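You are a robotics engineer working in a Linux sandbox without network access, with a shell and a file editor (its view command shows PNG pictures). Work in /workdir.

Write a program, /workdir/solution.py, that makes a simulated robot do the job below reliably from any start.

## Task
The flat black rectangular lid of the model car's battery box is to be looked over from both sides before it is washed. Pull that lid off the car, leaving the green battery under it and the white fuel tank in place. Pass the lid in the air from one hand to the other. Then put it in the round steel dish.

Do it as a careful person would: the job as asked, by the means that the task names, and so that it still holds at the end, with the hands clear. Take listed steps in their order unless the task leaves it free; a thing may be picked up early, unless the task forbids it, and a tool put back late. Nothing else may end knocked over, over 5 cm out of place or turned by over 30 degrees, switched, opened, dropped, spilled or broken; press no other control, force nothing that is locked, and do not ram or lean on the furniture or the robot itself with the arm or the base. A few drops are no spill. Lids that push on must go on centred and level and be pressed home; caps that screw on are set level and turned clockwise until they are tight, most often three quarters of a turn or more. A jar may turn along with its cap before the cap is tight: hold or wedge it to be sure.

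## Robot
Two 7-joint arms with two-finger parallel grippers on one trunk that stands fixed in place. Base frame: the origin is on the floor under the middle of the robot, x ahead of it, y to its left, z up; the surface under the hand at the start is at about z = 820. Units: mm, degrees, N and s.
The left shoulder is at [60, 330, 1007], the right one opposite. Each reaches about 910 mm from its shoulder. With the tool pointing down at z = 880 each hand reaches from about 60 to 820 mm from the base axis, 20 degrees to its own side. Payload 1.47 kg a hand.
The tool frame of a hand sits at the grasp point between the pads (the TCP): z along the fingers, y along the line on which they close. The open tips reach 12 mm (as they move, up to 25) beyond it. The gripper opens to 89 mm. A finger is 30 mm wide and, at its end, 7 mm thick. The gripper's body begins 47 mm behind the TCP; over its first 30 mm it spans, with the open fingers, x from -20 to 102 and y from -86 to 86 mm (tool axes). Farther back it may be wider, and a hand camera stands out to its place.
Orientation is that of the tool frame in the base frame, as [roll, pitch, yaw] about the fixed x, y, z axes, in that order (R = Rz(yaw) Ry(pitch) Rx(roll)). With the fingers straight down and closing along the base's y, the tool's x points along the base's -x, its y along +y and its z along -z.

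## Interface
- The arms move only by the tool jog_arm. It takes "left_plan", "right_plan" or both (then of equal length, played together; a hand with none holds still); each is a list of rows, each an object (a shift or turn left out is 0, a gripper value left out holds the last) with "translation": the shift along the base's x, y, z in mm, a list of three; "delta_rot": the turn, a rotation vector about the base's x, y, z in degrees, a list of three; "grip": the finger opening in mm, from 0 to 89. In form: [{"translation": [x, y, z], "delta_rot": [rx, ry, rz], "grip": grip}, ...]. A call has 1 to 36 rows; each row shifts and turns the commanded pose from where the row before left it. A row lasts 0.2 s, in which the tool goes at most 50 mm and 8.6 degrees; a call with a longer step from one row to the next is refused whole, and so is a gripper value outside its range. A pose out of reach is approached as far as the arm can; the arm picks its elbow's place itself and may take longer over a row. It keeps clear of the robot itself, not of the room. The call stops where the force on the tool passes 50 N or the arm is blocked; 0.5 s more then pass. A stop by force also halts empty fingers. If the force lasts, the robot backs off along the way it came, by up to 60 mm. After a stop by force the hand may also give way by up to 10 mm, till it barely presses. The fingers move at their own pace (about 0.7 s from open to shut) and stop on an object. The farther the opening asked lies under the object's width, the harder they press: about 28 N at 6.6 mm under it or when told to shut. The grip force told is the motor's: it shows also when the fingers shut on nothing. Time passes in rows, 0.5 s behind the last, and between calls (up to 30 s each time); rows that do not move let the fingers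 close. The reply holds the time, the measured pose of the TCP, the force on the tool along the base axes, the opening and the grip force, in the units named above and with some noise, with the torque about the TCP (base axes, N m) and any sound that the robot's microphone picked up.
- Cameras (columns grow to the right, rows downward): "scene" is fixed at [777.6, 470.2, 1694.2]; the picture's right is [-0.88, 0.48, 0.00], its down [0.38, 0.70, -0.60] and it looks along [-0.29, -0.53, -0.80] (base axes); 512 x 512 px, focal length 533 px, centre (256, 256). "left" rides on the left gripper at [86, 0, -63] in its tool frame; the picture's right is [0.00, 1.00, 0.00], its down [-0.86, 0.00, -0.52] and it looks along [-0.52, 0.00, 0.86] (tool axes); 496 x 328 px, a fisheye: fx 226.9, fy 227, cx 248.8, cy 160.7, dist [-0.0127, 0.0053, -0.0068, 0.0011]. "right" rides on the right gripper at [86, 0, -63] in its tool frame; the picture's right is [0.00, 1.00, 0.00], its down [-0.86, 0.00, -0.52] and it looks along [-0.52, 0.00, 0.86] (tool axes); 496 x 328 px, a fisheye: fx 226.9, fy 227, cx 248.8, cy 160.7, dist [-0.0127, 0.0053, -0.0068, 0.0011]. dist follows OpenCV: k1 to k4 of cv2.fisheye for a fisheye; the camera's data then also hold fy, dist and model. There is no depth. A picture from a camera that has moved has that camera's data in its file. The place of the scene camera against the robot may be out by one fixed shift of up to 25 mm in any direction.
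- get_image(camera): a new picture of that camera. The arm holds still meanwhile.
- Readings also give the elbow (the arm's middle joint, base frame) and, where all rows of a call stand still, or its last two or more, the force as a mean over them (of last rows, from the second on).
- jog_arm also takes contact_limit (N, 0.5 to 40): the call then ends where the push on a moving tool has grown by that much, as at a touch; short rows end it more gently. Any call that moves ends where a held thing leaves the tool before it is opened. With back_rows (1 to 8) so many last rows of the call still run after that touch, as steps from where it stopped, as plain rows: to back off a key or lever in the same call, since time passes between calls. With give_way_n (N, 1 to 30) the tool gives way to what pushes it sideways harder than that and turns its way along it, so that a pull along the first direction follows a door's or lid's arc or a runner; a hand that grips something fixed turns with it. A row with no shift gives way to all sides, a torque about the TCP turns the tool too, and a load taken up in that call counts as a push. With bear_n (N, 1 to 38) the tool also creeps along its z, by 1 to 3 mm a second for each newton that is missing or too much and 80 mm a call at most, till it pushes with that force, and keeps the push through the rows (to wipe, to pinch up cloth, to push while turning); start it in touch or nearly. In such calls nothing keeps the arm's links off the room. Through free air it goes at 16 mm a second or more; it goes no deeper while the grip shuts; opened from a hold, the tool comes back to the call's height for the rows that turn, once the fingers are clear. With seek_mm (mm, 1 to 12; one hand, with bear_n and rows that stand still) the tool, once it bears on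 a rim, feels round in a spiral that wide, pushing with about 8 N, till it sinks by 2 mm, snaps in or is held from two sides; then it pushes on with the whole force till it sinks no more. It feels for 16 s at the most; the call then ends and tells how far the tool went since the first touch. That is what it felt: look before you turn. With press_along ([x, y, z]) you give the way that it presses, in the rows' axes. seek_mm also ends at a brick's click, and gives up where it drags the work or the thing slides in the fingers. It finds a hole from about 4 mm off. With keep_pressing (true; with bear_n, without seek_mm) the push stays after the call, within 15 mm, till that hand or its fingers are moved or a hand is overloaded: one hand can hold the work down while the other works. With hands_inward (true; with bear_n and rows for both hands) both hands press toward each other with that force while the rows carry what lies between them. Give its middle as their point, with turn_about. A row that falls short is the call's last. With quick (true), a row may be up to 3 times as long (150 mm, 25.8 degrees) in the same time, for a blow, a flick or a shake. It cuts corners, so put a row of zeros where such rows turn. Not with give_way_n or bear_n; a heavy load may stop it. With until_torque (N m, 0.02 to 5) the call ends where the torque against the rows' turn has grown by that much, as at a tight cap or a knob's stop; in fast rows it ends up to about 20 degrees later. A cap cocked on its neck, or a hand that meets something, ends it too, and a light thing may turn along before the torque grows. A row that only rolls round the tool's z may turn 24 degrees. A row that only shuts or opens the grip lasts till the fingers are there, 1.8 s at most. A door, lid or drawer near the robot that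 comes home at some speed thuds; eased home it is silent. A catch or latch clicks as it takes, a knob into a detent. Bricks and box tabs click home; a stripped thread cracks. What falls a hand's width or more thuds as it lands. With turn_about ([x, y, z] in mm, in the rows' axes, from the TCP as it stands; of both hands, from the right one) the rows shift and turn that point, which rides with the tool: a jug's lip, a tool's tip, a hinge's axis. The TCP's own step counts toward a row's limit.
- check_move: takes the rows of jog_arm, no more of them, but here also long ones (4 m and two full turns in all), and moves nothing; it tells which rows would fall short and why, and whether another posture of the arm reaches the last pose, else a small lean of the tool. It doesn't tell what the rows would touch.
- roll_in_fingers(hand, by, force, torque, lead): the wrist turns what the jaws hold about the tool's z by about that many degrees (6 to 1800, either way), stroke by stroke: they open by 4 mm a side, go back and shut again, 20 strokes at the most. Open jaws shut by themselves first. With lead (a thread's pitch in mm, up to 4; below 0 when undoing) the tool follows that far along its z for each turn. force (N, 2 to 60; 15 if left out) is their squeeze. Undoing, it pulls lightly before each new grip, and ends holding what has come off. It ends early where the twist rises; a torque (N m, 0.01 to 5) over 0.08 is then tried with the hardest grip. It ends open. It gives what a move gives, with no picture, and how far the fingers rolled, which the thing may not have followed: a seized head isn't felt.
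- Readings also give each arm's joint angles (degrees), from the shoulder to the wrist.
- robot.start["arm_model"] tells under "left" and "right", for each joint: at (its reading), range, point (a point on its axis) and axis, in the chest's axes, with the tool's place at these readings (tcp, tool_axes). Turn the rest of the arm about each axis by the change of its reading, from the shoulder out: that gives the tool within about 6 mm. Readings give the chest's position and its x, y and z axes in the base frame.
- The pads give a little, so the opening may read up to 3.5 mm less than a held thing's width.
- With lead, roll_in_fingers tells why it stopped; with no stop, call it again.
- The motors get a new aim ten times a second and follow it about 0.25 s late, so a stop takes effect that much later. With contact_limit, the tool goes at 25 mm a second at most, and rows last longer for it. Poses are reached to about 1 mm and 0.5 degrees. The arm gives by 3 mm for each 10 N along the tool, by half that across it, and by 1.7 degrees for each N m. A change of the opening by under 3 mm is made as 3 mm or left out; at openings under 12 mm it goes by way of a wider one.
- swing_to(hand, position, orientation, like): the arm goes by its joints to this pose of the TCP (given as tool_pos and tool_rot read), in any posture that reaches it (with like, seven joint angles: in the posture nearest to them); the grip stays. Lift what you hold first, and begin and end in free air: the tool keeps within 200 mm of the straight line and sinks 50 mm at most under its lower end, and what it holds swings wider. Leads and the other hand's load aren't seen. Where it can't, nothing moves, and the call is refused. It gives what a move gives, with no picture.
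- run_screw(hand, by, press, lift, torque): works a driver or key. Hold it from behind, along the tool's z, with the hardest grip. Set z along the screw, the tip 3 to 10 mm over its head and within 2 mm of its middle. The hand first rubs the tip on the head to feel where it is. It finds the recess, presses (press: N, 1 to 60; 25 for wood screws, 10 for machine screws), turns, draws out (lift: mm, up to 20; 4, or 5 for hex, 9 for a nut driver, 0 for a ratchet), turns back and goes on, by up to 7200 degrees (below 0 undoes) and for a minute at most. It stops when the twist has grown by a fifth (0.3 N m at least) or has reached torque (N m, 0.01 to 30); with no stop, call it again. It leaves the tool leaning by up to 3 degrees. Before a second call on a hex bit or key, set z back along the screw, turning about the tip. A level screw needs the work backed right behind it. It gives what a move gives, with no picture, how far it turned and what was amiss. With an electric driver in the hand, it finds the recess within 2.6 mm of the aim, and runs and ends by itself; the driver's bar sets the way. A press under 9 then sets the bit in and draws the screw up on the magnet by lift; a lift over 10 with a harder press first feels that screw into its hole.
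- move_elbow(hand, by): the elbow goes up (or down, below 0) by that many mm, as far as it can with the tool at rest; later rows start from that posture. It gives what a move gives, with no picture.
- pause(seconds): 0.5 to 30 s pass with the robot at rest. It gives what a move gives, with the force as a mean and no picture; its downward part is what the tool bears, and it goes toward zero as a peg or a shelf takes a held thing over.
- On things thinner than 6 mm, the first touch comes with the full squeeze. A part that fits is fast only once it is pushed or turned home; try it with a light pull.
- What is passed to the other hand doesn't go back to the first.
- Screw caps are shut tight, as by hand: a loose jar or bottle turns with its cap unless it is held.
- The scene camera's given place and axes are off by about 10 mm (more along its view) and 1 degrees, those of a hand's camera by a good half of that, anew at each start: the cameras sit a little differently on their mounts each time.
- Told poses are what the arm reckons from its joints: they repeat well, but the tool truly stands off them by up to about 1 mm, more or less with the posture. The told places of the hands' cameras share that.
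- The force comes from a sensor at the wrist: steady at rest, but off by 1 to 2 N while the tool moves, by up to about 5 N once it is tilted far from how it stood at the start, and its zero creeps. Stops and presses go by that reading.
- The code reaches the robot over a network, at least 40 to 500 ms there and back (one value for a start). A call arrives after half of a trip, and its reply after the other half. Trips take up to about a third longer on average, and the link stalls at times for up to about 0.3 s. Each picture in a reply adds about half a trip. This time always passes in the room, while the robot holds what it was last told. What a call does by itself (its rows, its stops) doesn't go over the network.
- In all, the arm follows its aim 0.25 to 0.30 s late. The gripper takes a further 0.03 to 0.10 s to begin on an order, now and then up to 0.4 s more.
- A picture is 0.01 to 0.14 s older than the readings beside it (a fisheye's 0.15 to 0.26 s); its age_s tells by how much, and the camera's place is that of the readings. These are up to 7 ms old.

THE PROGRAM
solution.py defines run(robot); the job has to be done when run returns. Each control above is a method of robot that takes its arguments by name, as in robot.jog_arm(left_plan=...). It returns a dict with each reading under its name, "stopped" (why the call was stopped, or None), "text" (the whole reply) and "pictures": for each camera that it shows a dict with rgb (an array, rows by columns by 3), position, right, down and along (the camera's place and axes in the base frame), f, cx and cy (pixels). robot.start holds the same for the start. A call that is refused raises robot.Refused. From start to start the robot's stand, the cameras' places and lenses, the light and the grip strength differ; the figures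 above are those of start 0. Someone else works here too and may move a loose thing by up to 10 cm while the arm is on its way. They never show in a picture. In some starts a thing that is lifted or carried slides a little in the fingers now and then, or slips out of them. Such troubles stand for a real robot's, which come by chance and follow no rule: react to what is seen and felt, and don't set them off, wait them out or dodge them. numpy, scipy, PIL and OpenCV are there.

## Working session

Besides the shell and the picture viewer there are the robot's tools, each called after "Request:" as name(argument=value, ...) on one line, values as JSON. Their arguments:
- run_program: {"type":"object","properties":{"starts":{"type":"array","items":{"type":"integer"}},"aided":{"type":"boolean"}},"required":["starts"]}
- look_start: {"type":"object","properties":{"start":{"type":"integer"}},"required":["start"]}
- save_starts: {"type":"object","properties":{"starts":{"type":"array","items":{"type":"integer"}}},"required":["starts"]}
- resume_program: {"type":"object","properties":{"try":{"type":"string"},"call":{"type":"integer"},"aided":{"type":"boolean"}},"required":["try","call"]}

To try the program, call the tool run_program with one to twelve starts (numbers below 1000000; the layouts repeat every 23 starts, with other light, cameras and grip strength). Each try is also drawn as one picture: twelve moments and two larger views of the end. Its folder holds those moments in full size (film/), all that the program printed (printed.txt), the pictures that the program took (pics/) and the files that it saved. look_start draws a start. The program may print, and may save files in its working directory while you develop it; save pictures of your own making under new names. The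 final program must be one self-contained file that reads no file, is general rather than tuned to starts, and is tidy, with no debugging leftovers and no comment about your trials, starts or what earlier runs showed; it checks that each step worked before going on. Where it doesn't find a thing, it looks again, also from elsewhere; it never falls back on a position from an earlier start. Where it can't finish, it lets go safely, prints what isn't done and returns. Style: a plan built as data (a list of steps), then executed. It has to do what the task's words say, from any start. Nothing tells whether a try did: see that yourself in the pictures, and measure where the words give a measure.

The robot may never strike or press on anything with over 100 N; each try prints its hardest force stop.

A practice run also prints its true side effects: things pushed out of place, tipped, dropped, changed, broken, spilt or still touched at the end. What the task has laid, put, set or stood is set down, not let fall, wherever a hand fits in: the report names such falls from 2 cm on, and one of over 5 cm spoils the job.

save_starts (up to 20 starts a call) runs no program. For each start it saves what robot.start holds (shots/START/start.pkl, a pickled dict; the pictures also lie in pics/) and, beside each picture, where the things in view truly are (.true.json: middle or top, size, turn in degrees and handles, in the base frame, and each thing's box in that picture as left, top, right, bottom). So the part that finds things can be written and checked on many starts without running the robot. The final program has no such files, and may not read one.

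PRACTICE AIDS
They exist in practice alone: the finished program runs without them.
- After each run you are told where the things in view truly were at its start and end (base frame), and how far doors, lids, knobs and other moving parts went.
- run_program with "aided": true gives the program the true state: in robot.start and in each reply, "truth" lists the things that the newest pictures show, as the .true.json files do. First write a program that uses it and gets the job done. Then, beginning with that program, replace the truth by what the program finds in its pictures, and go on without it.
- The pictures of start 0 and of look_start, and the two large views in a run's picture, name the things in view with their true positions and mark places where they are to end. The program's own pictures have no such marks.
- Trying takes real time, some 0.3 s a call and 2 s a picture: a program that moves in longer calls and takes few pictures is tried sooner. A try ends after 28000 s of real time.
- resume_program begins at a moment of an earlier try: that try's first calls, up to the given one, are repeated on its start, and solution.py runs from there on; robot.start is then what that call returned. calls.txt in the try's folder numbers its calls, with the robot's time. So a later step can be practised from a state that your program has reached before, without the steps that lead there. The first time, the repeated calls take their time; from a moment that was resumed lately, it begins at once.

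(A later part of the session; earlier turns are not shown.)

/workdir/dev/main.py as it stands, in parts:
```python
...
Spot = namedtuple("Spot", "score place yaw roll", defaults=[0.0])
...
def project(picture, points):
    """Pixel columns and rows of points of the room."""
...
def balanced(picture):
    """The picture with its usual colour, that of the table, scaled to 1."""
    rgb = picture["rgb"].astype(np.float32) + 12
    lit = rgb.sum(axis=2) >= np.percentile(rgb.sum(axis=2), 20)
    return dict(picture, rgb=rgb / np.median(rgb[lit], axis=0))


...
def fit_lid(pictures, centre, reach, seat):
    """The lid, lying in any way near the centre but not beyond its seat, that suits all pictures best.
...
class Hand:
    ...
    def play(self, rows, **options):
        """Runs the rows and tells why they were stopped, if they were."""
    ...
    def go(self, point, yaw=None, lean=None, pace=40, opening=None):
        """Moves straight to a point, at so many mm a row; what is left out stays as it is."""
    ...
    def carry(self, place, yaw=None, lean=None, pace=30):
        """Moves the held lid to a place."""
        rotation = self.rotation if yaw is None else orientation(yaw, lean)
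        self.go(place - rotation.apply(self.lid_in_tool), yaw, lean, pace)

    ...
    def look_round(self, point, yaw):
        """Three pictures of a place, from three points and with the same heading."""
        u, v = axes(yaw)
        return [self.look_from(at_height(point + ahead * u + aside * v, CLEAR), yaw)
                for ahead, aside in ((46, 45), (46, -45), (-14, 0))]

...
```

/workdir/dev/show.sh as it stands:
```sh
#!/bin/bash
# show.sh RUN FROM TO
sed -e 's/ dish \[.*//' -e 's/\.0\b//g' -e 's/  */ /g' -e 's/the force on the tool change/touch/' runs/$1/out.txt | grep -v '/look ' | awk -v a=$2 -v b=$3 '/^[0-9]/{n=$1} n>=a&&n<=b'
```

Request:
run_program(starts=[66,67,68,69,70,71,72,73,74,75], aided=true)

```text
start 66: the program ran to its end; ended at 240 s after 187 calls; force stops 0; side effects: battery box lid was let fall 5 cm into its place; picture: runs/022_start66/film.png
truly, at the start (base frame, mm): model car middle [741.0, 78.0, 880.0], turned -57.0 degrees; battery box lid middle [717.0, 60.0, 860.0], turned -57.0 degrees; steel parts dish middle [500.0, -50.0, 832.0], turned -90.0 degrees; clutch shoe middle [667.0, -54.0, 822.0], turned -51.0 degrees; pinion gear middle [654.0, -11.0, 824.0], turned -90.0 degrees; front foam wheel middle [616.0, 123.0, 850.0], turned -57.0 degrees; clutch shoe middle [669.0, -28.0, 822.0], turned -54.0 degrees; front left steering knuckle middle [624.0, 128.0, 850.0], turned to -0.0 degrees (shut -18.0, open 18.0)
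truly, at the end (base frame, mm): model car middle [742.0, 77.0, 880.0], turned -57.0 degrees; battery box lid middle [655.0, 38.0, 834.0], turned -45.0 degrees; steel parts dish middle [500.0, -50.0, 832.0], turned -90.0 degrees; wheel nut middle [753.0, -100.0, 850.0], turned -57.0 degrees; rear foam wheel middle [759.0, -96.0, 850.0], turned -57.0 degrees; rear left suspension arm middle [784.0, -80.0, 839.0], turned to -0.0 degrees (shut 0.0, open 4.0); rear belt pulley middle [767.0, -43.0, 852.0], turned to 2.6 degrees (shut 0.0, open 360.0); nitro engine middle [702.0, -237.0, 865.0], turned -110.0 degrees; clutch bell middle [722.0, -42.0, 833.0], turned -90.0 degrees; brake lever middle [833.0, -6.0, 879.0], turned to -0.0 degrees (shut 0.0, open 25.0); thrust ring middle [692.0, -66.0, 821.0], turned -90.0 degrees; clutch screw middle [692.0, -58.0, 822.0], turned -28.0 degrees; cup washer middle [683.0, -49.0, 821.0], turned -90.0 degrees; clutch shoe middle [667.0, -54.0, 822.0], turned -51.0 degrees; spur gear middle [835.0, 7.0, 852.0], turned to 2.6 degrees (shut 0.0, open 360.0); clutch shoe middle [669.0, -28.0, 822.0], turned -54.0 degrees
truly, parts that move: front left steering knuckle turns from -18 (shut) to 18 (open) degrees: -0 at the start, -0.1 to -0 on the way, -0.1 at the end; bench scale tare button slides from 0 (shut) to 2 (open) mm: -0 at the start, -0 to -0 on the way, -0 at the end; rear left suspension arm turns from 0 (shut) to 4 (open) degrees: -0 at the start, -0 to -0 on the way, -0 at the end; rear belt pulley turns from 0 (shut) to 360 (open) degrees: 1.9 at the start, 1.9 to 2.6 on the way, 2.6 at the end; front left suspension arm turns from 0 (shut) to 4 (open) degrees: -0 at the start, -0 to -0 on the way, -0 at the end;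 front left tie rod turns from -20 (shut) to 20 (open) degrees: 0 at the start, 0 to 0.1 on the way, 0.1 at the end; front right suspension arm turns from 0 (shut) to 4 (open) degrees: -0 at the start, -0 to -0 on the way, -0 at the end; front right tie rod turns from -20 (shut) to 20 (open) degrees: 0 at the start, 0 to 0.1 on the way, 0.1 at the end
Trying to offer the lid to the right hand: the lid left the left hand
Trying to offer the lid to the right hand: the left hand did not get where it should (None)
Trying to offer the lid to the right hand: the left hand did not get where it should (None)
Trying to offer the lid to the right hand: the left hand did not get where it should (None)
Trying to offer the lid to the right hand: the left hand did not get where it should (None)
Trying to offer the lid to the right hand: the left hand did not get where it should (None)
Trying to offer the lid to the right hand: the left hand did not get where it should (None)
Trying to offer the lid to the right hand: the left hand did not get where it should (None)
Trying to offer the lid to the right hand: the left hand did not get where it should (None)
Trying to offer the lid to the right hand: the left hand did not get where it should (None)
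Trying to offer the lid to the right hand: the left hand did not get where it should (None)
Not done: offer the lid to the right hand; pass the lid to the right hand; clear the left hand; bring the lid over the dish; set the lid down in the dish; check that the lid is in the dish; clear the right hand

start 67: the program ran to its end; ended at 155 s after 102 calls; force stops 0; side effects: none; picture: runs/022_start67/film.png
truly, at the start (base frame, mm): model car middle [741.0, 78.0, 880.0], turned -57.0 degrees; battery box lid middle [717.0, 61.0, 860.0], turned -57.0 degrees; steel parts dish middle [500.0, -50.0, 832.0], turned -90.0 degrees; front foam wheel middle [616.0, 123.0, 850.0], turned -57.0 degrees; front left suspension arm middle [652.0, 139.0, 841.0], turned to -0.0 degrees (shut 0.0, open 4.0); front left tie rod middle [670.0, 118.0, 849.0], turned to 0.0 degrees (shut -20.0, open 20.0); exhaust coupler middle [655.0, 65.0, 833.0], turned -90.0 degrees; front belt pulley middle [671.0, 87.0, 842.0], turned to 1.4 degrees (shut 0.0, open 360.0); exhaust coupler middle [667.0, 50.0, 833.0], turned -90.0 degrees; exhaust coupler middle [681.0, 33.0, 833.0], turned -90.0 degrees
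truly, at the end (base frame, mm): model car middle [742.0, 77.0, 880.0], turned -57.0 degrees; battery box lid middle [496.0, -44.0, 831.0], turned -90.0 degrees; steel parts dish middle [500.0, -50.0, 832.0], turned -90.0 degrees; front foam wheel middle [617.0, 123.0, 850.0], turned -57.0 degrees; front left steering knuckle middle [625.0, 128.0, 850.0], turned to -0.1 degrees (shut -18.0, open 18.0); front left suspension arm middle [652.0, 139.0, 841.0], turned to -0.0 degrees (shut 0.0, open 4.0); front left tie rod middle [670.0, 118.0, 849.0], turned to 0.1 degrees (shut -20.0, open 20.0); nitro engine middle [702.0, -237.0, 865.0], turned -110.0 degrees
truly, parts that move: front left suspension arm turns from 0 (shut) to 4 (open) degrees: -0 at the start, -0 to -0 on the way, -0 at the end; front left tie rod turns from -20 (shut) to 20 (open) degrees: 0 at the start, 0 to 0.1 on the way, 0.1 at the end; front belt pulley turns from 0 (shut) to 360 (open) degrees: 1.4 at the start, 1.3 to 2.9 on the way, 2 at the end; bench scale tare button slides from 0 (shut) to 2 (open) mm: -0 at the start, -0 to -0 on the way, -0 at the end; rear left suspension arm turns from 0 (shut) to 4 (open) degrees: -0 at the start, -0 to -0 on the way, -0 at the end; rear belt pulley turns from 0 (shut) to 360 (open) degrees: 1.9 at the start, 1.9 to 3.2 on the way, 3.2 at the end; front right suspension arm turns from 0 (shut) to 4 (open) degrees: -0 at the start, -0 to -0 on the way, -0 at the end; front right steering knuckle turns from -18 (shut) to 18 (open) degrees: -0 at the start, -0.1 to -0 on the way, -0.1 at the end
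Trying to offer the lid to the right hand: the lid left the left hand
Trying to set the lid down in the dish: the lid did not meet the floor of the dish
Done: the lid lies in the dish.

start 68: the program ran to its end; ended at 278 s after 143 calls; force stops 0; side effects: none; picture: runs/022_start68/film.png
truly, at the start (base frame, mm): model car middle [741.0, 78.0, 880.0], turned -57.0 degrees; battery box lid middle [717.0, 61.0, 860.0], turned -57.0 degrees; steel parts dish middle [500.0, -50.0, 832.0], turned -90.0 degrees; front foam wheel middle [616.0, 123.0, 850.0], turned -57.0 degrees; front left steering knuckle middle [624.0, 128.0, 850.0], turned to -0.0 degrees (shut -18.0, open 18.0); front left suspension arm middle [652.0, 139.0, 841.0], turned to -0.0 degrees (shut 0.0, open 4.0); front left tie rod middle [670.0, 118.0, 849.0], turned to 0.0 degrees (shut -20.0, open 20.0)
truly, at the end (base frame, mm): model car middle [741.0, 77.0, 880.0], turned -57.0 degrees; battery box lid middle [500.0, -53.0, 831.0], turned -87.0 degrees; steel parts dish middle [500.0, -50.0, 832.0], turned -90.0 degrees; front foam wheel middle [616.0, 123.0, 850.0], turned -57.0 degrees; front left steering knuckle middle [624.0, 128.0, 850.0], turned to -0.0 degrees (shut -18.0, open 18.0); front left suspension arm middle [652.0, 139.0, 841.0], turned to -0.0 degrees (shut 0.0, open 4.0); front left tie rod middle [670.0, 118.0, 849.0], turned to 0.0 degrees (shut -20.0, open 20.0); nitro engine middle [702.0, -237.0, 865.0], turned -110.0 degrees; front belt pulley middle [671.0, 87.0, 842.0], turned to 1.0 degrees (shut 0.0, open 360.0)
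truly, parts that move: front left steering knuckle turns from -18 (shut) to 18 (open) degrees: -0 at the start, -0.1 to -0 on the way, -0 at the end; front left suspension arm turns from 0 (shut) to 4 (open) degrees: -0 at the start, -0 to -0 on the way, -0 at the end; front left tie rod turns from -20 (shut) to 20 (open) degrees: 0 at the start, 0 to 0.1 on the way, 0 at the end; bench scale tare button slides from 0 (shut) to 2 (open) mm: -0 at the start, -0 to -0 on the way, -0 at the end; rear left suspension arm turns from 0 (shut) to 4 (open) degrees: -0 at the start, -0 to -0 on the way, -0 at the end; rear belt pulley turns from 0 (shut) to 360 (open) degrees: 1.9 at the start, 1.9 to 2.3 on the way, 2 at the end; front right suspension arm turns from 0 (shut) to 4 (open) degrees: -0 at the start, -0 to -0 on the way, -0 at the end; front right tie rod turns from -20 (shut) to 20 (open) degrees: 0 at the start, 0 to 0.1 on the way, -0 at the end
Trying to offer the lid to the right hand: the lid left the left hand
Trying to offer the lid to the right hand: the left fingers shut to 0.0 mm, which is not the lid
Trying to offer the lid to the right hand: the left fingers shut to 7.9 mm, which is not the lid
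Trying to offer the lid to the right hand: the left hand did not get where it should (None)
Done: the lid lies in the dish.

start 69: the program ran to its end; ended at 140 s after 96 calls; force stops 0; side effects: none; picture: runs/022_start69/film.png
truly, at the start (base frame, mm): model car middle [691.0, 78.0, 880.0], turned -57.0 degrees; battery box lid middle [667.0, 60.0, 860.0], turned -57.0 degrees; steel parts dish middle [450.0, -50.0, 832.0], turned -90.0 degrees; front foam wheel middle [566.0, 123.0, 850.0], turned -57.0 degrees; front left steering knuckle middle [574.0, 128.0, 850.0], turned to -0.0 degrees (shut -18.0, open 18.0); front left suspension arm middle [602.0, 139.0, 841.0], turned to -0.0 degrees (shut 0.0, open 4.0); clutch shoe middle [617.0, -54.0, 822.0], turned -51.0 degrees; pinion gear middle [604.0, -11.0, 824.0], turned -90.0 degrees; front left tie rod middle [620.0, 118.0, 849.0], turned to 0.0 degrees (shut -20.0, open 20.0); nitro engine middle [652.0, -237.0, 865.0], turned -110.0 degrees; clutch shoe middle [619.0, -28.0, 822.0], turned -54.0 degrees; cup washer middle [633.0, -49.0, 821.0], turned -90.0 degrees; clutch nut middle [619.0, 4.0, 830.0], turned -80.0 degrees; thrust ring middle [642.0, -66.0, 821.0], turned -90.0 degrees; front belt pulley middle [621.0, 87.0, 842.0], turned to 1.4 degrees (shut 0.0, open 360.0)
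truly, at the end (base frame, mm): model car middle [692.0, 77.0, 880.0], turned -57.0 degrees; battery box lid middle [454.0, -51.0, 828.0], turned -85.0 degrees; steel parts dish middle [450.0, -50.0, 832.0], turned -90.0 degrees; front foam wheel middle [567.0, 123.0, 850.0], turned -57.0 degrees; front left steering knuckle middle [575.0, 128.0, 850.0], turned to -0.1 degrees (shut -18.0, open 18.0); front left suspension arm middle [602.0, 139.0, 841.0], turned to -0.0 degrees (shut 0.0, open 4.0); front left tie rod middle [620.0, 118.0, 849.0], turned to 0.1 degrees (shut -20.0, open 20.0); nitro engine middle [652.0, -237.0, 865.0], turned -110.0 degrees; front belt pulley middle [621.0, 87.0, 842.0], turned to 2.1 degrees (shut 0.0, open 360.0); exhaust coupler middle [605.0, 65.0, 833.0], turned -90.0 degrees; front right suspension arm middle [675.0, 186.0, 841.0], turned to -0.0 degrees (shut 0.0, open 4.0); exhaust coupler middle [617.0, 50.0, 833.0], turned -90.0 degrees; front right steering knuckle middle [693.0, 205.0, 850.0], turned to -0.1 degrees (shut -18.0, open 18.0); clutch shoe middle [617.0, -54.0, 822.0], turned -51.0 degrees; front right tie rod middle [689.0, 163.0, 849.0], turned to 0.1 degrees (shut -20.0, open 20.0); front foam wheel middle [701.0, 210.0, 850.0], turned -57.0 degrees
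truly, parts that move: front left steering knuckle turns from -18 (shut) to 18 (open) degrees: -0 at the start, -0.1 to -0 on the way, -0.1 at the end; front left suspension arm turns from 0 (shut) to 4 (open) degrees: -0 at the start, -0 to -0 on the way, -0 at the end; front left tie rod turns from -20 (shut) to 20 (open) degrees: 0 at the start, 0 to 0.1 on the way, 0.1 at the end; front belt pulley turns from 0 (shut) to 360 (open) degrees: 1.4 at the start, 1 to 2.3 on the way, 2.1 at the end; rear left suspension arm turns from 0 (shut) to 4 (open) degrees: -0 at the start, -0 to -0 on the way, -0 at the end; rear belt pulley turns from 0 (shut) to 360 (open) degrees: 1.9 at the start, 1.9 to 2.8 on the way, 2.8 at the end; bench scale tare button slides from 0 (shut) to 2 (open) mm: -0 at the start, -0 to -0 on the way, -0 at the end; rear left axle turns from 0 (shut) to 360 (open) degrees: -1 at the start, -1 to -1 on the way, -1 at the end
Trying to offer the lid to the right hand: the lid left the left hand
Done: the lid lies in the dish.

start 70: the program ran to its end; ended at 136 s after 94 calls; force stops 0; side effects: none; picture: runs/022_start70/film.png
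truly, at the start (base frame, mm): model car middle [741.0, 128.0, 880.0], turned -57.0 degrees; battery box lid middle [717.0, 110.0, 860.0], turned -57.0 degrees; steel parts dish middle [500.0, 0.0, 832.0], turned -90.0 degrees; front foam wheel middle [616.0, 173.0, 850.0], turned -57.0 degrees; front left steering knuckle middle [624.0, 178.0, 850.0], turned to -0.0 degrees (shut -18.0, open 18.0); front left suspension arm middle [652.0, 189.0, 841.0], turned to -0.0 degrees (shut 0.0, open 4.0); front left tie rod middle [670.0, 168.0, 849.0], turned to 0.0 degrees (shut -20.0, open 20.0); front belt pulley middle [671.0, 137.0, 842.0], turned to 1.4 degrees (shut 0.0, open 360.0); exhaust coupler middle [655.0, 115.0, 833.0], turned -90.0 degrees; exhaust coupler middle [667.0, 100.0, 833.0], turned -90.0 degrees; clutch shoe middle [667.0, -4.0, 822.0], turned -51.0 degrees; front right suspension arm middle [725.0, 236.0, 841.0], turned to -0.0 degrees (shut 0.0, open 4.0); clutch shoe middle [669.0, 22.0, 822.0], turned -54.0 degrees; exhaust coupler middle [681.0, 83.0, 833.0], turned -90.0 degrees; front right tie rod middle [738.0, 213.0, 849.0], turned to 0.0 degrees (shut -20.0, open 20.0); nitro engine middle [702.0, -187.0, 865.0], turned -110.0 degrees
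truly, at the end (base frame, mm): model car middle [742.0, 127.0, 880.0], turned -57.0 degrees; battery box lid middle [498.0, 2.0, 831.0], turned -89.0 degrees; steel parts dish middle [500.0, 0.0, 832.0], turned -90.0 degrees; front foam wheel middle [616.0, 172.0, 850.0], turned -57.0 degrees; front left steering knuckle middle [624.0, 178.0, 850.0], turned to -0.1 degrees (shut -18.0, open 18.0); front left suspension arm middle [652.0, 189.0, 841.0], turned to -0.0 degrees (shut 0.0, open 4.0); front left tie rod middle [670.0, 168.0, 849.0], turned to 0.1 degrees (shut -20.0, open 20.0); exhaust coupler middle [655.0, 115.0, 833.0], turned -90.0 degrees; front belt pulley middle [671.0, 137.0, 842.0], turned to 1.9 degrees (shut 0.0, open 360.0); exhaust coupler middle [667.0, 100.0, 833.0], turned -90.0 degrees
truly, parts that move: front left steering knuckle turns from -18 (shut) to 18 (open) degrees: -0 at the start, -0.1 to -0 on the way, -0.1 at the end; front left suspension arm turns from 0 (shut) to 4 (open) degrees: -0 at the start, -0 to -0 on the way, -0 at the end; front left tie rod turns from -20 (shut) to 20 (open) degrees: 0 at the start, 0 to 0.1 on the way, 0.1 at the end; front belt pulley turns from 0 (shut) to 360 (open) degrees: 1.4 at the start, 1.4 to 2 on the way, 1.9 at the end; front right suspension arm turns from 0 (shut) to 4 (open) degrees: -0 at the start, -0 to -0 on the way, -0 at the end; front right tie rod turns from -20 (shut) to 20 (open) degrees: 0 at the start, 0 to 0 on the way, 0 at the end; bench scale tare button slides from 0 (shut) to 2 (open) mm: -0 at the start, -0 to -0 on the way, -0 at the end; rear left suspension arm turns from 0 (shut) to 4 (open) degrees: -0 at the start, -0 to -0 on the way, -0 at the end
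Trying to offer the lid to the right hand: the lid left the left hand
Done: the lid lies in the dish.

start 71: the program ran to its end; ended at 149 s after 96 calls; force stops 0; side effects: none; picture: runs/022_start71/film.png
truly, at the start (base frame, mm): model car middle [741.0, 78.0, 880.0], turned -57.0 degrees; battery box lid middle [717.0, 60.0, 860.0], turned -57.0 degrees; steel parts dish middle [500.0, -50.0, 832.0], turned -90.0 degrees; front foam wheel middle [616.0, 123.0, 850.0], turned -57.0 degrees
truly, at the end (base frame, mm): model car middle [742.0, 77.0, 880.0], turned -57.0 degrees; battery box lid middle [505.0, -47.0, 828.0], turned 95.0 degrees; steel parts dish middle [500.0, -50.0, 832.0], turned -90.0 degrees; front foam wheel middle [616.0, 122.0, 850.0], turned -57.0 degrees; front left suspension arm middle [652.0, 139.0, 841.0], turned to -0.0 degrees (shut 0.0, open 4.0); front left tie rod middle [670.0, 118.0, 849.0], turned to 0.1 degrees (shut -20.0, open 20.0); nitro engine middle [702.0, -237.0, 865.0], turned -110.0 degrees
truly, parts that move: bench scale tare button slides from 0 (shut) to 2 (open) mm: -0 at the start, -0 to -0 on the way, -0 at the end; rear left suspension arm turns from 0 (shut) to 4 (open) degrees: -0 at the start, -0 to -0 on the way, -0 at the end; rear belt pulley turns from 0 (shut) to 360 (open) degrees: 1.9 at the start, 1.9 to 2.7 on the way, 2.7 at the end; front left suspension arm turns from 0 (shut) to 4 (open) degrees: -0 at the start, -0 to -0 on the way, -0 at the end; front left tie rod turns from -20 (shut) to 20 (open) degrees: 0 at the start, 0 to 0.1 on the way, 0.1 at the end; front right suspension arm turns from 0 (shut) to 4 (open) degrees: -0 at the start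, -0 to -0 on the way, -0 at the end; front right steering knuckle turns from -18 (shut) to 18 (open) degrees: -0 at the start, -0 to -0 on the way, -0 at the end; front right tie rod turns from -20 (shut) to 20 (open) degrees: 0 at the start, 0 to 0.1 on the way, 0.1 at the end
Trying to offer the lid to the right hand: the lid left the left hand
Done: the lid lies in the dish.

start 72: the program ran to its end; ended at 183 s after 121 calls; force stops 0; side effects: none; picture: runs/022_start72/film.png
truly, at the start (base frame, mm): model car middle [691.0, 78.0, 880.0], turned -57.0 degrees; battery box lid middle [667.0, 60.0, 860.0], turned -57.0 degrees; steel parts dish middle [450.0, -50.0, 832.0], turned -90.0 degrees; front foam wheel middle [566.0, 123.0, 850.0], turned -57.0 degrees; front left steering knuckle middle [574.0, 128.0, 850.0], turned to -0.0 degrees (shut -18.0, open 18.0); front left suspension arm middle [602.0, 139.0, 841.0], turned to -0.0 degrees (shut 0.0, open 4.0); front left tie rod middle [620.0, 118.0, 849.0], turned to 0.0 degrees (shut -20.0, open 20.0); front belt pulley middle [621.0, 87.0, 842.0], turned to 1.4 degrees (shut 0.0, open 360.0); exhaust coupler middle [605.0, 65.0, 833.0], turned -90.0 degrees; exhaust coupler middle [617.0, 50.0, 833.0], turned -90.0 degrees
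truly, at the end (base frame, mm): model car middle [692.0, 77.0, 880.0], turned -57.0 degrees; battery box lid middle [461.0, -55.0, 828.0], turned 92.0 degrees; steel parts dish middle [450.0, -50.0, 832.0], turned -90.0 degrees; front foam wheel middle [566.0, 123.0, 850.0], turned -57.0 degrees; front left steering knuckle middle [574.0, 128.0, 850.0], turned to -0.1 degrees (shut -18.0, open 18.0); front left suspension arm middle [602.0, 139.0, 841.0], turned to -0.0 degrees (shut 0.0, open 4.0); front left tie rod middle [620.0, 118.0, 849.0], turned to 0.1 degrees (shut -20.0, open 20.0); nitro engine middle [652.0, -237.0, 865.0], turned -110.0 degrees; front belt pulley middle [621.0, 87.0, 842.0], turned to 1.9 degrees (shut 0.0, open 360.0); exhaust coupler middle [605.0, 65.0, 833.0], turned -90.0 degrees; front right suspension arm middle [675.0, 186.0, 841.0], turned to -0.0 degrees (shut 0.0, open 4.0); exhaust coupler middle [617.0, 50.0, 833.0], turned -90.0 degrees; front right steering knuckle middle [693.0, 205.0, 850.0], turned to -0.1 degrees (shut -18.0, open 18.0); front right tie rod middle [688.0, 163.0, 849.0], turned to 0.1 degrees (shut -20.0, open 20.0); clutch shoe middle [617.0, -54.0, 822.0], turned -51.0 degrees; front foam wheel middle [701.0, 210.0, 850.0], turned -57.0 degrees
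truly, parts that move: front left steering knuckle turns from -18 (shut) to 18 (open) degrees: -0 at the start, -0.1 to -0 on the way, -0.1 at the end; front left suspension arm turns from 0 (shut) to 4 (open) degrees: -0 at the start, -0 to -0 on the way, -0 at the end; front left tie rod turns from -20 (shut) to 20 (open) degrees: 0 at the start, 0 to 0.1 on the way, 0.1 at the end; front belt pulley turns from 0 (shut) to 360 (open) degrees: 1.4 at the start, 1.4 to 2.5 on the way, 1.9 at the end; bench scale tare button slides from 0 (shut) to 2 (open) mm: -0 at the start, -0 to -0 on the way, -0 at the end; rear left suspension arm turns from 0 (shut) to 4 (open) degrees: -0 at the start, -0 to -0 on the way, -0 at the end; rear belt pulley turns from 0 (shut) to 360 (open) degrees: 1.9 at the start, 1.9 to 2.5 on the way, 2.5 at the end; rear left axle turns from 0 (shut) to 360 (open) degrees: -1 at the start, -1 to -1 on the way, -1 at the end
Trying to offer the lid to the right hand: the lid left the left hand
Trying to offer the lid to the right hand: the left fingers shut to 0.0 mm, which is not the lid
Done: the lid lies in the dish.

start 73: the program ran to its end; ended at 163 s after 97 calls; force stops 0; side effects: none; picture: runs/022_start73/film.png
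truly, at the start (base frame, mm): model car middle [741.0, 128.0, 880.0], turned -57.0 degrees; battery box lid middle [717.0, 110.0, 860.0], turned -57.0 degrees; steel parts dish middle [500.0, 0.0, 832.0], turned -90.0 degrees; clutch shoe middle [667.0, -4.0, 822.0], turned -51.0 degrees; front foam wheel middle [616.0, 173.0, 850.0], turned -57.0 degrees; clutch shoe middle [669.0, 22.0, 822.0], turned -54.0 degrees; front left steering knuckle middle [624.0, 178.0, 850.0], turned to -0.0 degrees (shut -18.0, open 18.0); nitro engine middle [702.0, -187.0, 865.0], turned -110.0 degrees; clutch nut middle [669.0, 54.0, 830.0], turned -80.0 degrees
truly, at the end (base frame, mm): model car middle [741.0, 128.0, 880.0], turned -57.0 degrees; battery box lid middle [503.0, 6.0, 831.0], turned -89.0 degrees; steel parts dish middle [500.0, 0.0, 832.0], turned -90.0 degrees; front foam wheel middle [616.0, 173.0, 850.0], turned -57.0 degrees; front left steering knuckle middle [624.0, 178.0, 850.0], turned to -0.1 degrees (shut -18.0, open 18.0); front left suspension arm middle [652.0, 189.0, 841.0], turned to -0.0 degrees (shut 0.0, open 4.0); front left tie rod middle [670.0, 168.0, 849.0], turned to 0.1 degrees (shut -20.0, open 20.0); exhaust coupler middle [655.0, 115.0, 833.0], turned -90.0 degrees; front belt pulley middle [671.0, 137.0, 842.0], turned to 1.3 degrees (shut 0.0, open 360.0); exhaust coupler middle [667.0, 100.0, 833.0], turned -90.0 degrees
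truly, parts that move: front left steering knuckle turns from -18 (shut) to 18 (open) degrees: -0 at the start, -0.1 to -0 on the way, -0.1 at the end; bench scale tare button slides from 0 (shut) to 2 (open) mm: -0 at the start, -0 to -0 on the way, -0 at the end; rear left suspension arm turns from 0 (shut) to 4 (open) degrees: -0 at the start, -0 to -0 on the way, -0 at the end; rear belt pulley turns from 0 (shut) to 360 (open) degrees: 1.9 at the start, 1.9 to 2.2 on the way, 2.2 at the end; tyre sander switch slides from 0 (shut) to 12 (open) mm: 0 at the start, 0 to 0 on the way, 0 at the end; front left suspension arm turns from 0 (shut) to 4 (open) degrees: -0 at the start, -0 to -0 on the way, -0 at the end; front left tie rod turns from -20 (shut) to 20 (open) degrees: 0 at the start, 0 to 0.1 on the way, 0.1 at the end; front right suspension arm turns from 0 (shut) to 4 (open) degrees: -0 at the start, -0 to -0 on the way, -0 at the end
Trying to offer the lid to the right hand: the lid left the left hand
Done: the lid lies in the dish.

start 74: the program ran to its end; ended at 135 s after 94 calls; force stops 0; side effects: none; picture: runs/022_start74/film.png
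truly, at the start (base frame, mm): model car middle [741.0, 78.0, 880.0], turned -57.0 degrees; battery box lid middle [717.0, 60.0, 860.0], turned -57.0 degrees; steel parts dish middle [500.0, -50.0, 832.0], turned -90.0 degrees; front foam wheel middle [616.0, 123.0, 850.0], turned -57.0 degrees; front left steering knuckle middle [624.0, 128.0, 850.0], turned to -0.0 degrees (shut -18.0, open 18.0); front left suspension arm middle [652.0, 139.0, 841.0], turned to -0.0 degrees (shut 0.0, open 4.0); front left tie rod middle [670.0, 118.0, 849.0], turned to 0.0 degrees (shut -20.0, open 20.0)
truly, at the end (base frame, mm): model car middle [742.0, 77.0, 880.0], turned -57.0 degrees; battery box lid middle [494.0, -47.0, 831.0], turned -90.0 degrees; steel parts dish middle [500.0, -50.0, 832.0], turned -90.0 degrees; front foam wheel middle [617.0, 122.0, 850.0], turned -57.0 degrees; front left steering knuckle middle [625.0, 128.0, 850.0], turned to -0.1 degrees (shut -18.0, open 18.0); front left suspension arm middle [652.0, 138.0, 841.0], turned to -0.0 degrees (shut 0.0, open 4.0); front left tie rod middle [670.0, 118.0, 849.0], turned to 0.1 degrees (shut -20.0, open 20.0); nitro engine middle [702.0, -237.0, 865.0], turned -110.0 degrees
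truly, parts that move: front left steering knuckle turns from -18 (shut) to 18 (open) degrees: -0 at the start, -0.1 to -0 on the way, -0.1 at the end; front left suspension arm turns from 0 (shut) to 4 (open) degrees: -0 at the start, -0 to -0 on the way, -0 at the end; front left tie rod turns from -20 (shut) to 20 (open) degrees: 0 at the start, 0 to 0.1 on the way, 0.1 at the end; bench scale tare button slides from 0 (shut) to 2 (open) mm: -0 at the start, -0 to -0 on the way, -0 at the end; rear left suspension arm turns from 0 (shut) to 4 (open) degrees: -0 at the start, -0 to -0 on the way, -0 at the end; rear belt pulley turns from 0 (shut) to 360 (open) degrees: 1.9 at the start, 1.9 to 2.8 on the way, 2.8 at the end; front right suspension arm turns from 0 (shut) to 4 (open) degrees: -0 at the start, -0 to -0 on the way, -0 at the end; front right tie rod turns from -20 (shut) to 20 (open) degrees: 0 at the start, 0 to 0.1 on the way, 0.1 at the end
Trying to offer the lid to the right hand: the lid left the left hand
Done: the lid lies in the dish.

start 75: the program ran to its end; ended at 152 s after 98 calls; force stops 0; side effects: none; picture: runs/022_start75/film.png
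truly, at the start (base frame, mm): model car middle [691.0, 78.0, 880.0], turned -57.0 degrees; battery box lid middle [667.0, 60.0, 860.0], turned -57.0 degrees; steel parts dish middle [450.0, -50.0, 832.0], turned -90.0 degrees; clutch shoe middle [617.0, -54.0, 822.0], turned -51.0 degrees; front foam wheel middle [566.0, 123.0, 850.0], turned -57.0 degrees; clutch shoe middle [619.0, -28.0, 822.0], turned -54.0 degrees; clutch nut middle [619.0, 4.0, 830.0], turned -80.0 degrees; exhaust coupler middle [605.0, 65.0, 833.0], turned -90.0 degrees; exhaust coupler middle [617.0, 50.0, 833.0], turned -90.0 degrees; exhaust coupler middle [631.0, 33.0, 833.0], turned -90.0 degrees; nitro engine middle [652.0, -237.0, 865.0], turned -110.0 degrees; flywheel middle [645.0, -4.0, 826.0], turned -54.0 degrees; front left suspension arm middle [602.0, 139.0, 841.0], turned to -0.0 degrees (shut 0.0, open 4.0); front belt pulley middle [621.0, 87.0, 842.0], turned to 1.4 degrees (shut 0.0, open 360.0); clutch bell middle [672.0, -42.0, 833.0], turned -90.0 degrees; front left tie rod middle [620.0, 118.0, 849.0], turned to 0.0 degrees (shut -20.0, open 20.0)
truly, at the end (base frame, mm): model car middle [692.0, 77.0, 880.0], turned -57.0 degrees; battery box lid middle [455.0, -46.0, 828.0], turned 89.0 degrees; steel parts dish middle [450.0, -50.0, 832.0], turned -90.0 degrees; front foam wheel middle [567.0, 123.0, 850.0], turned -57.0 degrees; front left suspension arm middle [602.0, 139.0, 841.0], turned to -0.0 degrees (shut 0.0, open 4.0); front left tie rod middle [620.0, 118.0, 849.0], turned to 0.1 degrees (shut -20.0, open 20.0); nitro engine middle [652.0, -237.0, 865.0], turned -110.0 degrees; front belt pulley middle [621.0, 87.0, 842.0], turned to 2.0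 degrees (shut 0.0, open 360.0); exhaust coupler middle [605.0, 65.0, 833.0], turned -90.0 degrees; front right suspension arm middle [675.0, 186.0, 841.0], turned to -0.0 degrees (shut 0.0, open 4.0); exhaust coupler middle [617.0, 50.0, 833.0], turned -90.0 degrees; front right steering knuckle middle [693.0, 205.0, 850.0], turned to -0.1 degrees (shut -18.0, open 18.0); clutch shoe middle [617.0, -54.0, 822.0], turned -51.0 degrees; front right tie rod middle [689.0, 163.0, 849.0], turned to 0.1 degrees (shut -20.0, open 20.0); front foam wheel middle [701.0, 210.0, 850.0], turned -57.0 degrees; thrust ring middle [642.0, -66.0, 821.0], turned -90.0 degrees
truly, parts that move: front left suspension arm turns from 0 (shut) to 4 (open) degrees: -0 at the start, -0 to -0 on the way, -0 at the end; front belt pulley turns from 0 (shut) to 360 (open) degrees: 1.4 at the start, 1.4 to 2.2 on the way, 2 at the end; front left tie rod turns from -20 (shut) to 20 (open) degrees: 0 at the start, 0 to 0.1 on the way, 0.1 at the end; bench scale tare button slides from 0 (shut) to 2 (open) mm: -0 at the start, -0 to -0 on the way, -0 at the end; rear left suspension arm turns from 0 (shut) to 4 (open) degrees: -0 at the start, -0 to -0 on the way, -0 at the end; rear belt pulley turns from 0 (shut) to 360 (open) degrees: 1.9 at the start, 1.9 to 2.8 on the way, 2.8 at the end; front right steering knuckle turns from -18 (shut) to 18 (open) degrees: -0 at the start, -0.1 to -0 on the way, -0.1 at the end; front right suspension arm turns from 0 (shut) to 4 (open) degrees: -0 at the start, -0 to -0 on the way, -0 at the end
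Trying to offer the lid to the right hand: the lid left the left hand
Done: the lid lies in the dish.
```

```bash
cd /workdir; cat > dev/f.sh <<'E'
#!/bin/bash
dev/show.sh $1 $2 $3 | grep -v -E "see nub|see finger|see seated|see car" | sed -e 's/F \[[^]]*\]//' -e 's/take_from_above/tfa/' -e 's/carry.go.play.check_hold/../' -e 's/find_loose_lid/fll/' -e 's/look_round.<listcomp>.look_from/lr/' -e 's/look_round.look_from/lr/'| cut -c1-125
E
chmod +x dev/f.sh; dev/f.sh 022_start66 45 82; echo; dev/f.sh 022_start68 45 120 | grep -v "lr/go" | grep -v tfa/go; echo; dev/f.sh 022_start72 45 100 | grep -v "lr/go"| grep -v tfa/go;  echo; dev/f.sh 022_start67 66 100 | grep -E "CHOI|take|set_lid|dish"
```

```text
45 t61.1 offer_lid/carry/go l [650.2 52.2 900.2]  gap 0 lid [655, 38, 834] -45 90
46 t62.4 offer_lid/../release l [650.2 52.2 900.1]  gap 38.8 lid [655, 38, 834] -45 90
PRINT Trying to offer the lid to the right hand: the lid left the left hand
47 t63.8 fll/rise_to/go l [650.1 52. 965.5]  gap 38.8 lid [655, 38, 834] -45 90
48 t65.4 fll/lr/go l [614.9 -8.3 964.5]  gap 88.4 lid [655, 38, 834] -45 90
51 t67.7 fll/lr/go l [705. -8.3 965.4]  gap 88.4 lid [655, 38, 834] -45 90
54 t69.9 fll/lr/go l [659.4 51.2 964.7]  gap 88.4 lid [655, 38, 834] -45 90
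 fit pic 13 0.34 [732.4 69.4 874.8] 127 roll 6
57 t80.7 fll/lr/go l [776.5 116.6 964.2]  gap 88.4 lid [655, 38, 834] -45 90
60 t83 fll/lr/go l [687.5 115.8 965.5]  gap 88.4 lid [655, 38, 834] -45 90
63 t85 fll/lr/go l [732.3 55.2 965.5]  gap 88.4 lid [655, 38, 834] -45 90
 fit pic 16 0.27 [707.9 49. 856.9] 121 roll 83
66 t89 fll/lr/go l [704.6 83.5 964.1]  gap 88.4 lid [655, 38, 834] -45 90
69 t91.4 fll/lr/go l [614.4 83.5 964.9]  gap 88.4 lid [655, 38, 834] -45 90
72 t93.7 fll/lr/go l [659.8 23.2 964.9]  gap 88.4 lid [655, 38, 834] -45 90
 fit pic 19 0.27 [600. 110.4 846.2] 111 roll 89
75 t100.9 fll/lr/go l [631.1 22. 964.9]  gap 88.4 lid [655, 38, 834] -45 90
78 t103.2 fll/lr/go l [586.7 99.6 964.2]  gap 88.4 lid [655, 38, 834] -45 90
81 t106 fll/lr/go l [557.6 30.6 966.4]  gap 88.4 lid [655, 38, 834] -45 90
 fit pic 22 0.30 [643.1 80.6 832.5] 37 roll 34

45 t81.9 offer_lid/carry/go l [646. 52. 896.2]  gap 0 lid [695, 50, 862] -53 3
46 t83.5 offer_lid/../release l [646. 52. 896.2]  gap 38.9 lid [695, 50, 862] -53 3
PRINT Trying to offer the lid to the right hand: the lid left the left hand
47 t85.4 fll/rise_to/go l [646. 53. 965.5]  gap 38.9 lid [695, 50, 862] -53 3
 fit pic 13 0.76 [695.5 47.8 863.5] 129 roll 3
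 fit pic 16 0.76 [693.7 51.6 865.5] 127 roll 2
 CHOICE nub 0.73 [695.3 49.8 864.5] 128 roll 2
66 t125.9 fll/go l [694.9 50.8 964.9]  gap 38.9 lid [695, 50, 862] -53 3
68 t132.7 pick_lid_up/tfa/feel l [680. 57. 888.4]  gap 16.8 STOP touch lid [695, 50, 862] -53 5
69 t134.1 pick_lid_up/tfa/take l [678.9 57.1 888.3]  gap 0 lid [687, 44, 859] -62 26
70 t135.8 pick_lid_up/tfa/take l [679.3 56.8 889.4]  gap 16.8 lid [689, 45, 861] -63 8
PRINT Trying to offer the lid to the right hand: the left fingers shut to 0 mm, which is not the lid
71 t137.6 fll/rise_to/go l [679.1 56.3 964.1]  gap 16.8 lid [687, 44, 859] -62 27
 fit pic 19 0.51 [688.3 42.8 860.8] 118 roll 29
 fit pic 22 0.75 [687.8 48.5 859.6] 119 roll 20
 CHOICE sides 0.55 [688.1 45.7 860.2] 298 roll 24
90 t171.2 fll/go l [688.1 45.4 964.8]  gap 38.9 lid [687, 44, 859] -62 27
92 t179.7 pick_lid_up/tfa/feel l [696.9 29.7 877.4]  gap 38.9 STOP touch lid [687, 44, 859] -62 26
93 t181.3 pick_lid_up/tfa/take l [697.1 28. 886.7]  gap 7.9 lid [686, 42, 863] -62 89
94 t183.3 pick_lid_up/tfa/take l [696.9 28.1 886. ]  gap 38.9 lid [686, 44, 859] -63 27
PRINT Trying to offer the lid to the right hand: the left fingers shut to 7.9 mm, which is not the lid
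95 t185.3 fll/rise_to/go l [696.4 30.1 956.6]  gap 38.9 lid [686, 44, 859] -63 26
PRINT Trying to offer the lid to the right hand: the left hand did not get where it should (None)
96 t186.5 fll/rise_to/go l [696.2 30. 964.4]  gap 38.9 lid [686, 44, 859] -63 26
 fit pic 25 0.80 [689.9 47.7 859.7] 117 roll 27
 fit pic 28 0.58 [687. 45. 862.4] 118 roll 31
 CHOICE sides 0.47 [688.5 46.4 861. ] 118 roll 29
115 t222.8 fll/go l [688.7 45.9 965.3]  gap 39.1 lid [686, 44, 859] -63 26
117 t231.2 pick_lid_up/tfa/feel l [680.4 62. 877.3]  gap 38.9 STOP touch lid [686, 44, 859] -62 26
118 t232.6 pick_lid_up/tfa/take l [680.9 62.2 878.3]  gap 28.3 lid [688, 45, 860] -63 32
119 t234.7 pick_lid_up/feel l [680.2 63.3 898.5]  gap 28.3 lid [687, 46, 881] -63 32
120 t236.7 offer_lid/carry/go l [576.7 32.2 898.2]  gap 28.3 lid [584, 15, 880] -63 32

45 t61.7 offer_lid/carry/go l [594.8 51.8 894.6]  gap 0 lid [583, 28, 824] -49 167
46 t62.9 offer_lid/../release l [594.8 51.8 894.6]  gap 38.9 lid [583, 28, 824] -49 167
PRINT Trying to offer the lid to the right hand: the lid left the left hand
47 t64.3 fll/rise_to/go l [594.3 51.7 965.3]  gap 38.9 lid [583, 28, 824] -49 167
 fit pic 13 0.62 [581.1 24.2 834.5] 130 roll 9
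 fit pic 16 0.78 [583.9 28.5 838.2] 130 roll 13
 CHOICE sides 0.67 [582.5 26.3 836.3] 310 roll 11
66 t88.3 fll/go l [582.5 25.7 966.2]  gap 38.9 lid [583, 28, 824] -49 167
68 t97.5 pick_lid_up/tfa/feel l [594.2 12.6 863. ]  gap 38.9 lid [583, 28, 824] -49 167
69 t98.7 pick_lid_up/tfa/feel l [594.3 12.6 862.1]  gap 38.9 STOP touch lid [583, 28, 824] -49 167
70 t100.1 pick_lid_up/tfa/take l [594.4 12.5 862.4]  gap 0 lid [583, 28, 824] -49 167
71 t101.3 pick_lid_up/tfa/take l [594.1 12.3 862.9]  gap 38.9 lid [583, 28, 824] -49 167
PRINT Trying to offer the lid to the right hand: the left fingers shut to 0 mm, which is not the lid
72 t103.1 fll/rise_to/go l [593.3 12.5 964.1]  gap 38.9 lid [583, 28, 824] -49 167
 fit pic 19 0.83 [585. 27. 837.6] 131 roll 16
 fit pic 22 0.62 [579.8 26.2 836.1] 128 roll 8
 CHOICE sides 0.64 [582.4 26.6 836.8] 310 roll 12
91 t130.8 fll/go l [583.3 26.6 966.3]  gap 38.9 lid [583, 28, 824] -49 167
93 t139.9 pick_lid_up/tfa/feel l [593.3 12.4 862.8]  gap 38.9 lid [583, 28, 824] -49 167
94 t143.6 pick_lid_up/tfa/feel l [593.7 12.8 845.2]  gap 38.9 lid [583, 28, 824] -49 167
95 t144.8 pick_lid_up/tfa/take l [593.6 12.8 845.2]  gap 29.5 lid [582, 27, 824] -51 167
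96 t147.4 pick_lid_up/feel l [593.7 12.6 890. ]  gap 29.5 lid [582, 27, 869] -51 167
97 t148.5 offer_lid/carry/go l [546.1 3. 889.2]  gap 29.5 lid [535, 18, 869] -51 167
98 t153.3 offer_lid/carry/go l [536.6 37.1 913.3]  gap 29.5 lid [536, 12, 900] 89 157
99 t156.1 pass_lid/go r [ 536.3 -106.4 1020.1]  gap 49.9 lid [535, 12, 900] 89 157
100 t157.3 pass_lid/go r [536.7 -46.8 960.9]  gap 49.9 lid [535, 12, 900] 89 157

69 t106.3 pick_lid_up/tfa/take l [689.8 67.1 880.6]  gap 28.8 lid [701, 53, 862] -55 4
76 t119.5 pass_lid/take r [584.3 -14.4 926.4]  gap 28.8 lid [585, 18, 910] -90 22
81 t127.4 bring_over_dish/carry/go r [499.6 -84.2 898.7]  gap 28.3 lid [500, -52, 881] -90 24
 see dish pic 17 0.56 [495.5 -48. 849. ] 0
84 t129.8 set_lid_down/carry/go r [495. -73.1 882.8]  gap 28.3 lid [496, -41, 865] -90 24
85 t134.8 set_lid_down/feel r [495.5 -72.8 860.2]  gap 28.3 STOP touch lid [496, -41, 843] -90 24
 see dish pic 18 0.27 [ 554. -172.5 853. ] 0
88 t137.7 set_lid_down/carry/go r [495.6 -73.2 898.4]  gap 28.3 lid [496, -41, 881] -90 24
PRINT Trying to set the lid down in the dish: the lid did not meet the floor of the dish
89 t138.6 bring_over_dish/carry/go r [495. -79.1 896.6]  gap 28.3 lid [496, -47, 879] -90 24
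 see dish pic 19 0.48 [495.5 -46.5 849. ] 0
92 t141 set_lid_down/carry/go r [495.4 -72.1 883.4]  gap 28.3 lid [496, -40, 866] -90 24
93 t146.2 set_lid_down/feel r [495.7 -72.1 860. ]  gap 28.3 STOP touch lid [497, -40, 843] -90 23
 see dish pic 20 0.28 [497. -46.5 849. ] 0
96 t148.6 set_lid_down/release r [495.3 -72.3 860.1]  gap 39.1 lid [496, -44, 831] -90 0
97 t150.1 set_lid_down/rise_to/go r [495. -72. 929.8]  gap 39.1 lid [496, -44, 831] -90 0
 see dish pic 21 0.46 [495.5 -48. 853. ] 0
```

```bash
cd /workdir && dev/f.sh 022_start66 82 200 | grep -E -B2 "PRINT|fit" | grep -v "^--" | head -24; cat > dev/t_edge.py <<'E'
import sys,pickle,re; sys.path.insert(0,'dev')
from main import *
np.set_printoptions(precision=1,suppress=True)
def load(run):
    L=pickle.load(open(f'runs/{run}/log.pkl','rb')); h=[float(x) for x in re.findall(r'height error (\S+)',open(f'runs/{run}/out.txt').read())]
    P=[]
    for e in L:
        p=balanced(e['pic']); p['position']=p['position']+h[e['cam']=='left']/.86*np.array(p['along']); P.append(p)
    return L,P
if __name__=='__main__':
    L,P=load('022_start66'); c=np.array([655,38,834.]); ims=[]
    for i in (11,12,13,17,18,19):
        x,y=project(P[i],c); x,y=int(x),int(y); im=np.pad(L[i]['pic']['rgb'],((80,80),(80,80),(0,0)))[y+20:y+140,x+20:x+140]
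        ims.append(cv2.resize(np.clip(im*1.5,0,255).astype(np.uint8),None,fx=3,fy=3,interpolation=cv2.INTER_CUBIC))
    cv2.imwrite('view/a.png',np.vstack([np.hstack(ims[:3]),np.hstack(ims[3:])])[:,:,::-1])
    seat=Spot(1,np.array([717.5,60.5,861.5]),123)
    for S in (P[11:14],P[17:20]): print(fit_lid(S,c,8,seat))
E
python3 dev/t_edge.py
```

```text
87 t119.4 fll/lr/go l [625.9 18.5 965.3]  gap 88.4 lid [655, 38, 834] -45 90
90 t121.5 fll/lr/go l [654.9 87.5 964.7]  gap 88.4 lid [655, 38, 834] -45 90
 fit pic 25 0.18 [629.4 81.8 836.8] 37 roll 71
96 t128.8 fll/lr/go l [704.9 -97.8 964.9]  gap 88.4 lid [655, 38, 834] -45 90
99 t130.9 fll/lr/go l [658.9 -39.4 964.7]  gap 88.4 lid [655, 38, 834] -45 90
 fit pic 28 0.28 [718.3 -87.4 837.1] 112 roll 83
105 t139.5 fll/lr/go l [704.2 81.7 965.6]  gap 88.4 lid [655, 38, 834] -45 90
108 t143.1 fll/lr/go l [660. 141. 965.]  gap 88.4 lid [655, 38, 834] -45 90
 fit pic 31 0.29 [613.1 118.6 883.8] 132 roll 2
114 t152.5 fll/lr/go l [794.1 -7.8 965. ]  gap 88.4 lid [655, 38, 834] -45 90
117 t154.7 fll/lr/go l [749.3 51.3 965.7]  gap 88.4 lid [655, 38, 834] -45 90
 fit pic 34 0.32 [758.5 -21.2 854.1] 119 roll 3
123 t166.6 fll/lr/go l [712.6 24.7 965.1]  gap 88.4 lid [655, 38, 834] -45 90
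126 t168.7 fll/lr/go l [758.5 -35.4 965.5]  gap 88.4 lid [655, 38, 834] -45 90
 fit pic 37 0.39 [730.8 -14.9 850.9] 116 roll 89
129 t177.5 fll/go l [745.7 -18.9 965.7]  gap 39.2 lid [655, 38, 834] -45 90
130 t178.6 pick_lid_up/tfa/go l [740.6 -12.9 941.9]  gap 39.2 lid [655, 38, 834] -45 90
PRINT Trying to offer the lid to the right hand: the left hand did not get where it should (None)
135 t183.5 fll/lr/go l [789.3 -63.4 965.2]  gap 88.8 lid [655, 38, 834] -45 90
138 t185.7 fll/lr/go l [744.9 -5.5 964. ]  gap 88.8 lid [655, 38, 834] -45 90
 fit pic 40 0.38 [748.7 -92.9 876.7] 116 roll 9
144 t198.6 fll/lr/go l [703.5 -46.6 965.8]  gap 88.8 lid [655, 38, 834] -45 90
147 t200.8 fll/lr/go l [ 748.6 -106.9 965.5]  gap 88.8 lid [655, 38, 834] -45 90
 fit pic 43 0.51 [762.2 -91.4 879.5] 117 roll 7
Spot(score=np.float64(0.0792712535257093), place=array([649.5,  32. , 856.1]), yaw=np.float64(115.14171622116328), roll=np.float64(64.3253928561098))
Spot(score=np.float64(0.2044421049244245), place=array([647.6,  36.4, 826.7]), yaw=np.float64(117.51532354858236), roll=np.float64(71.53743460570851))
```

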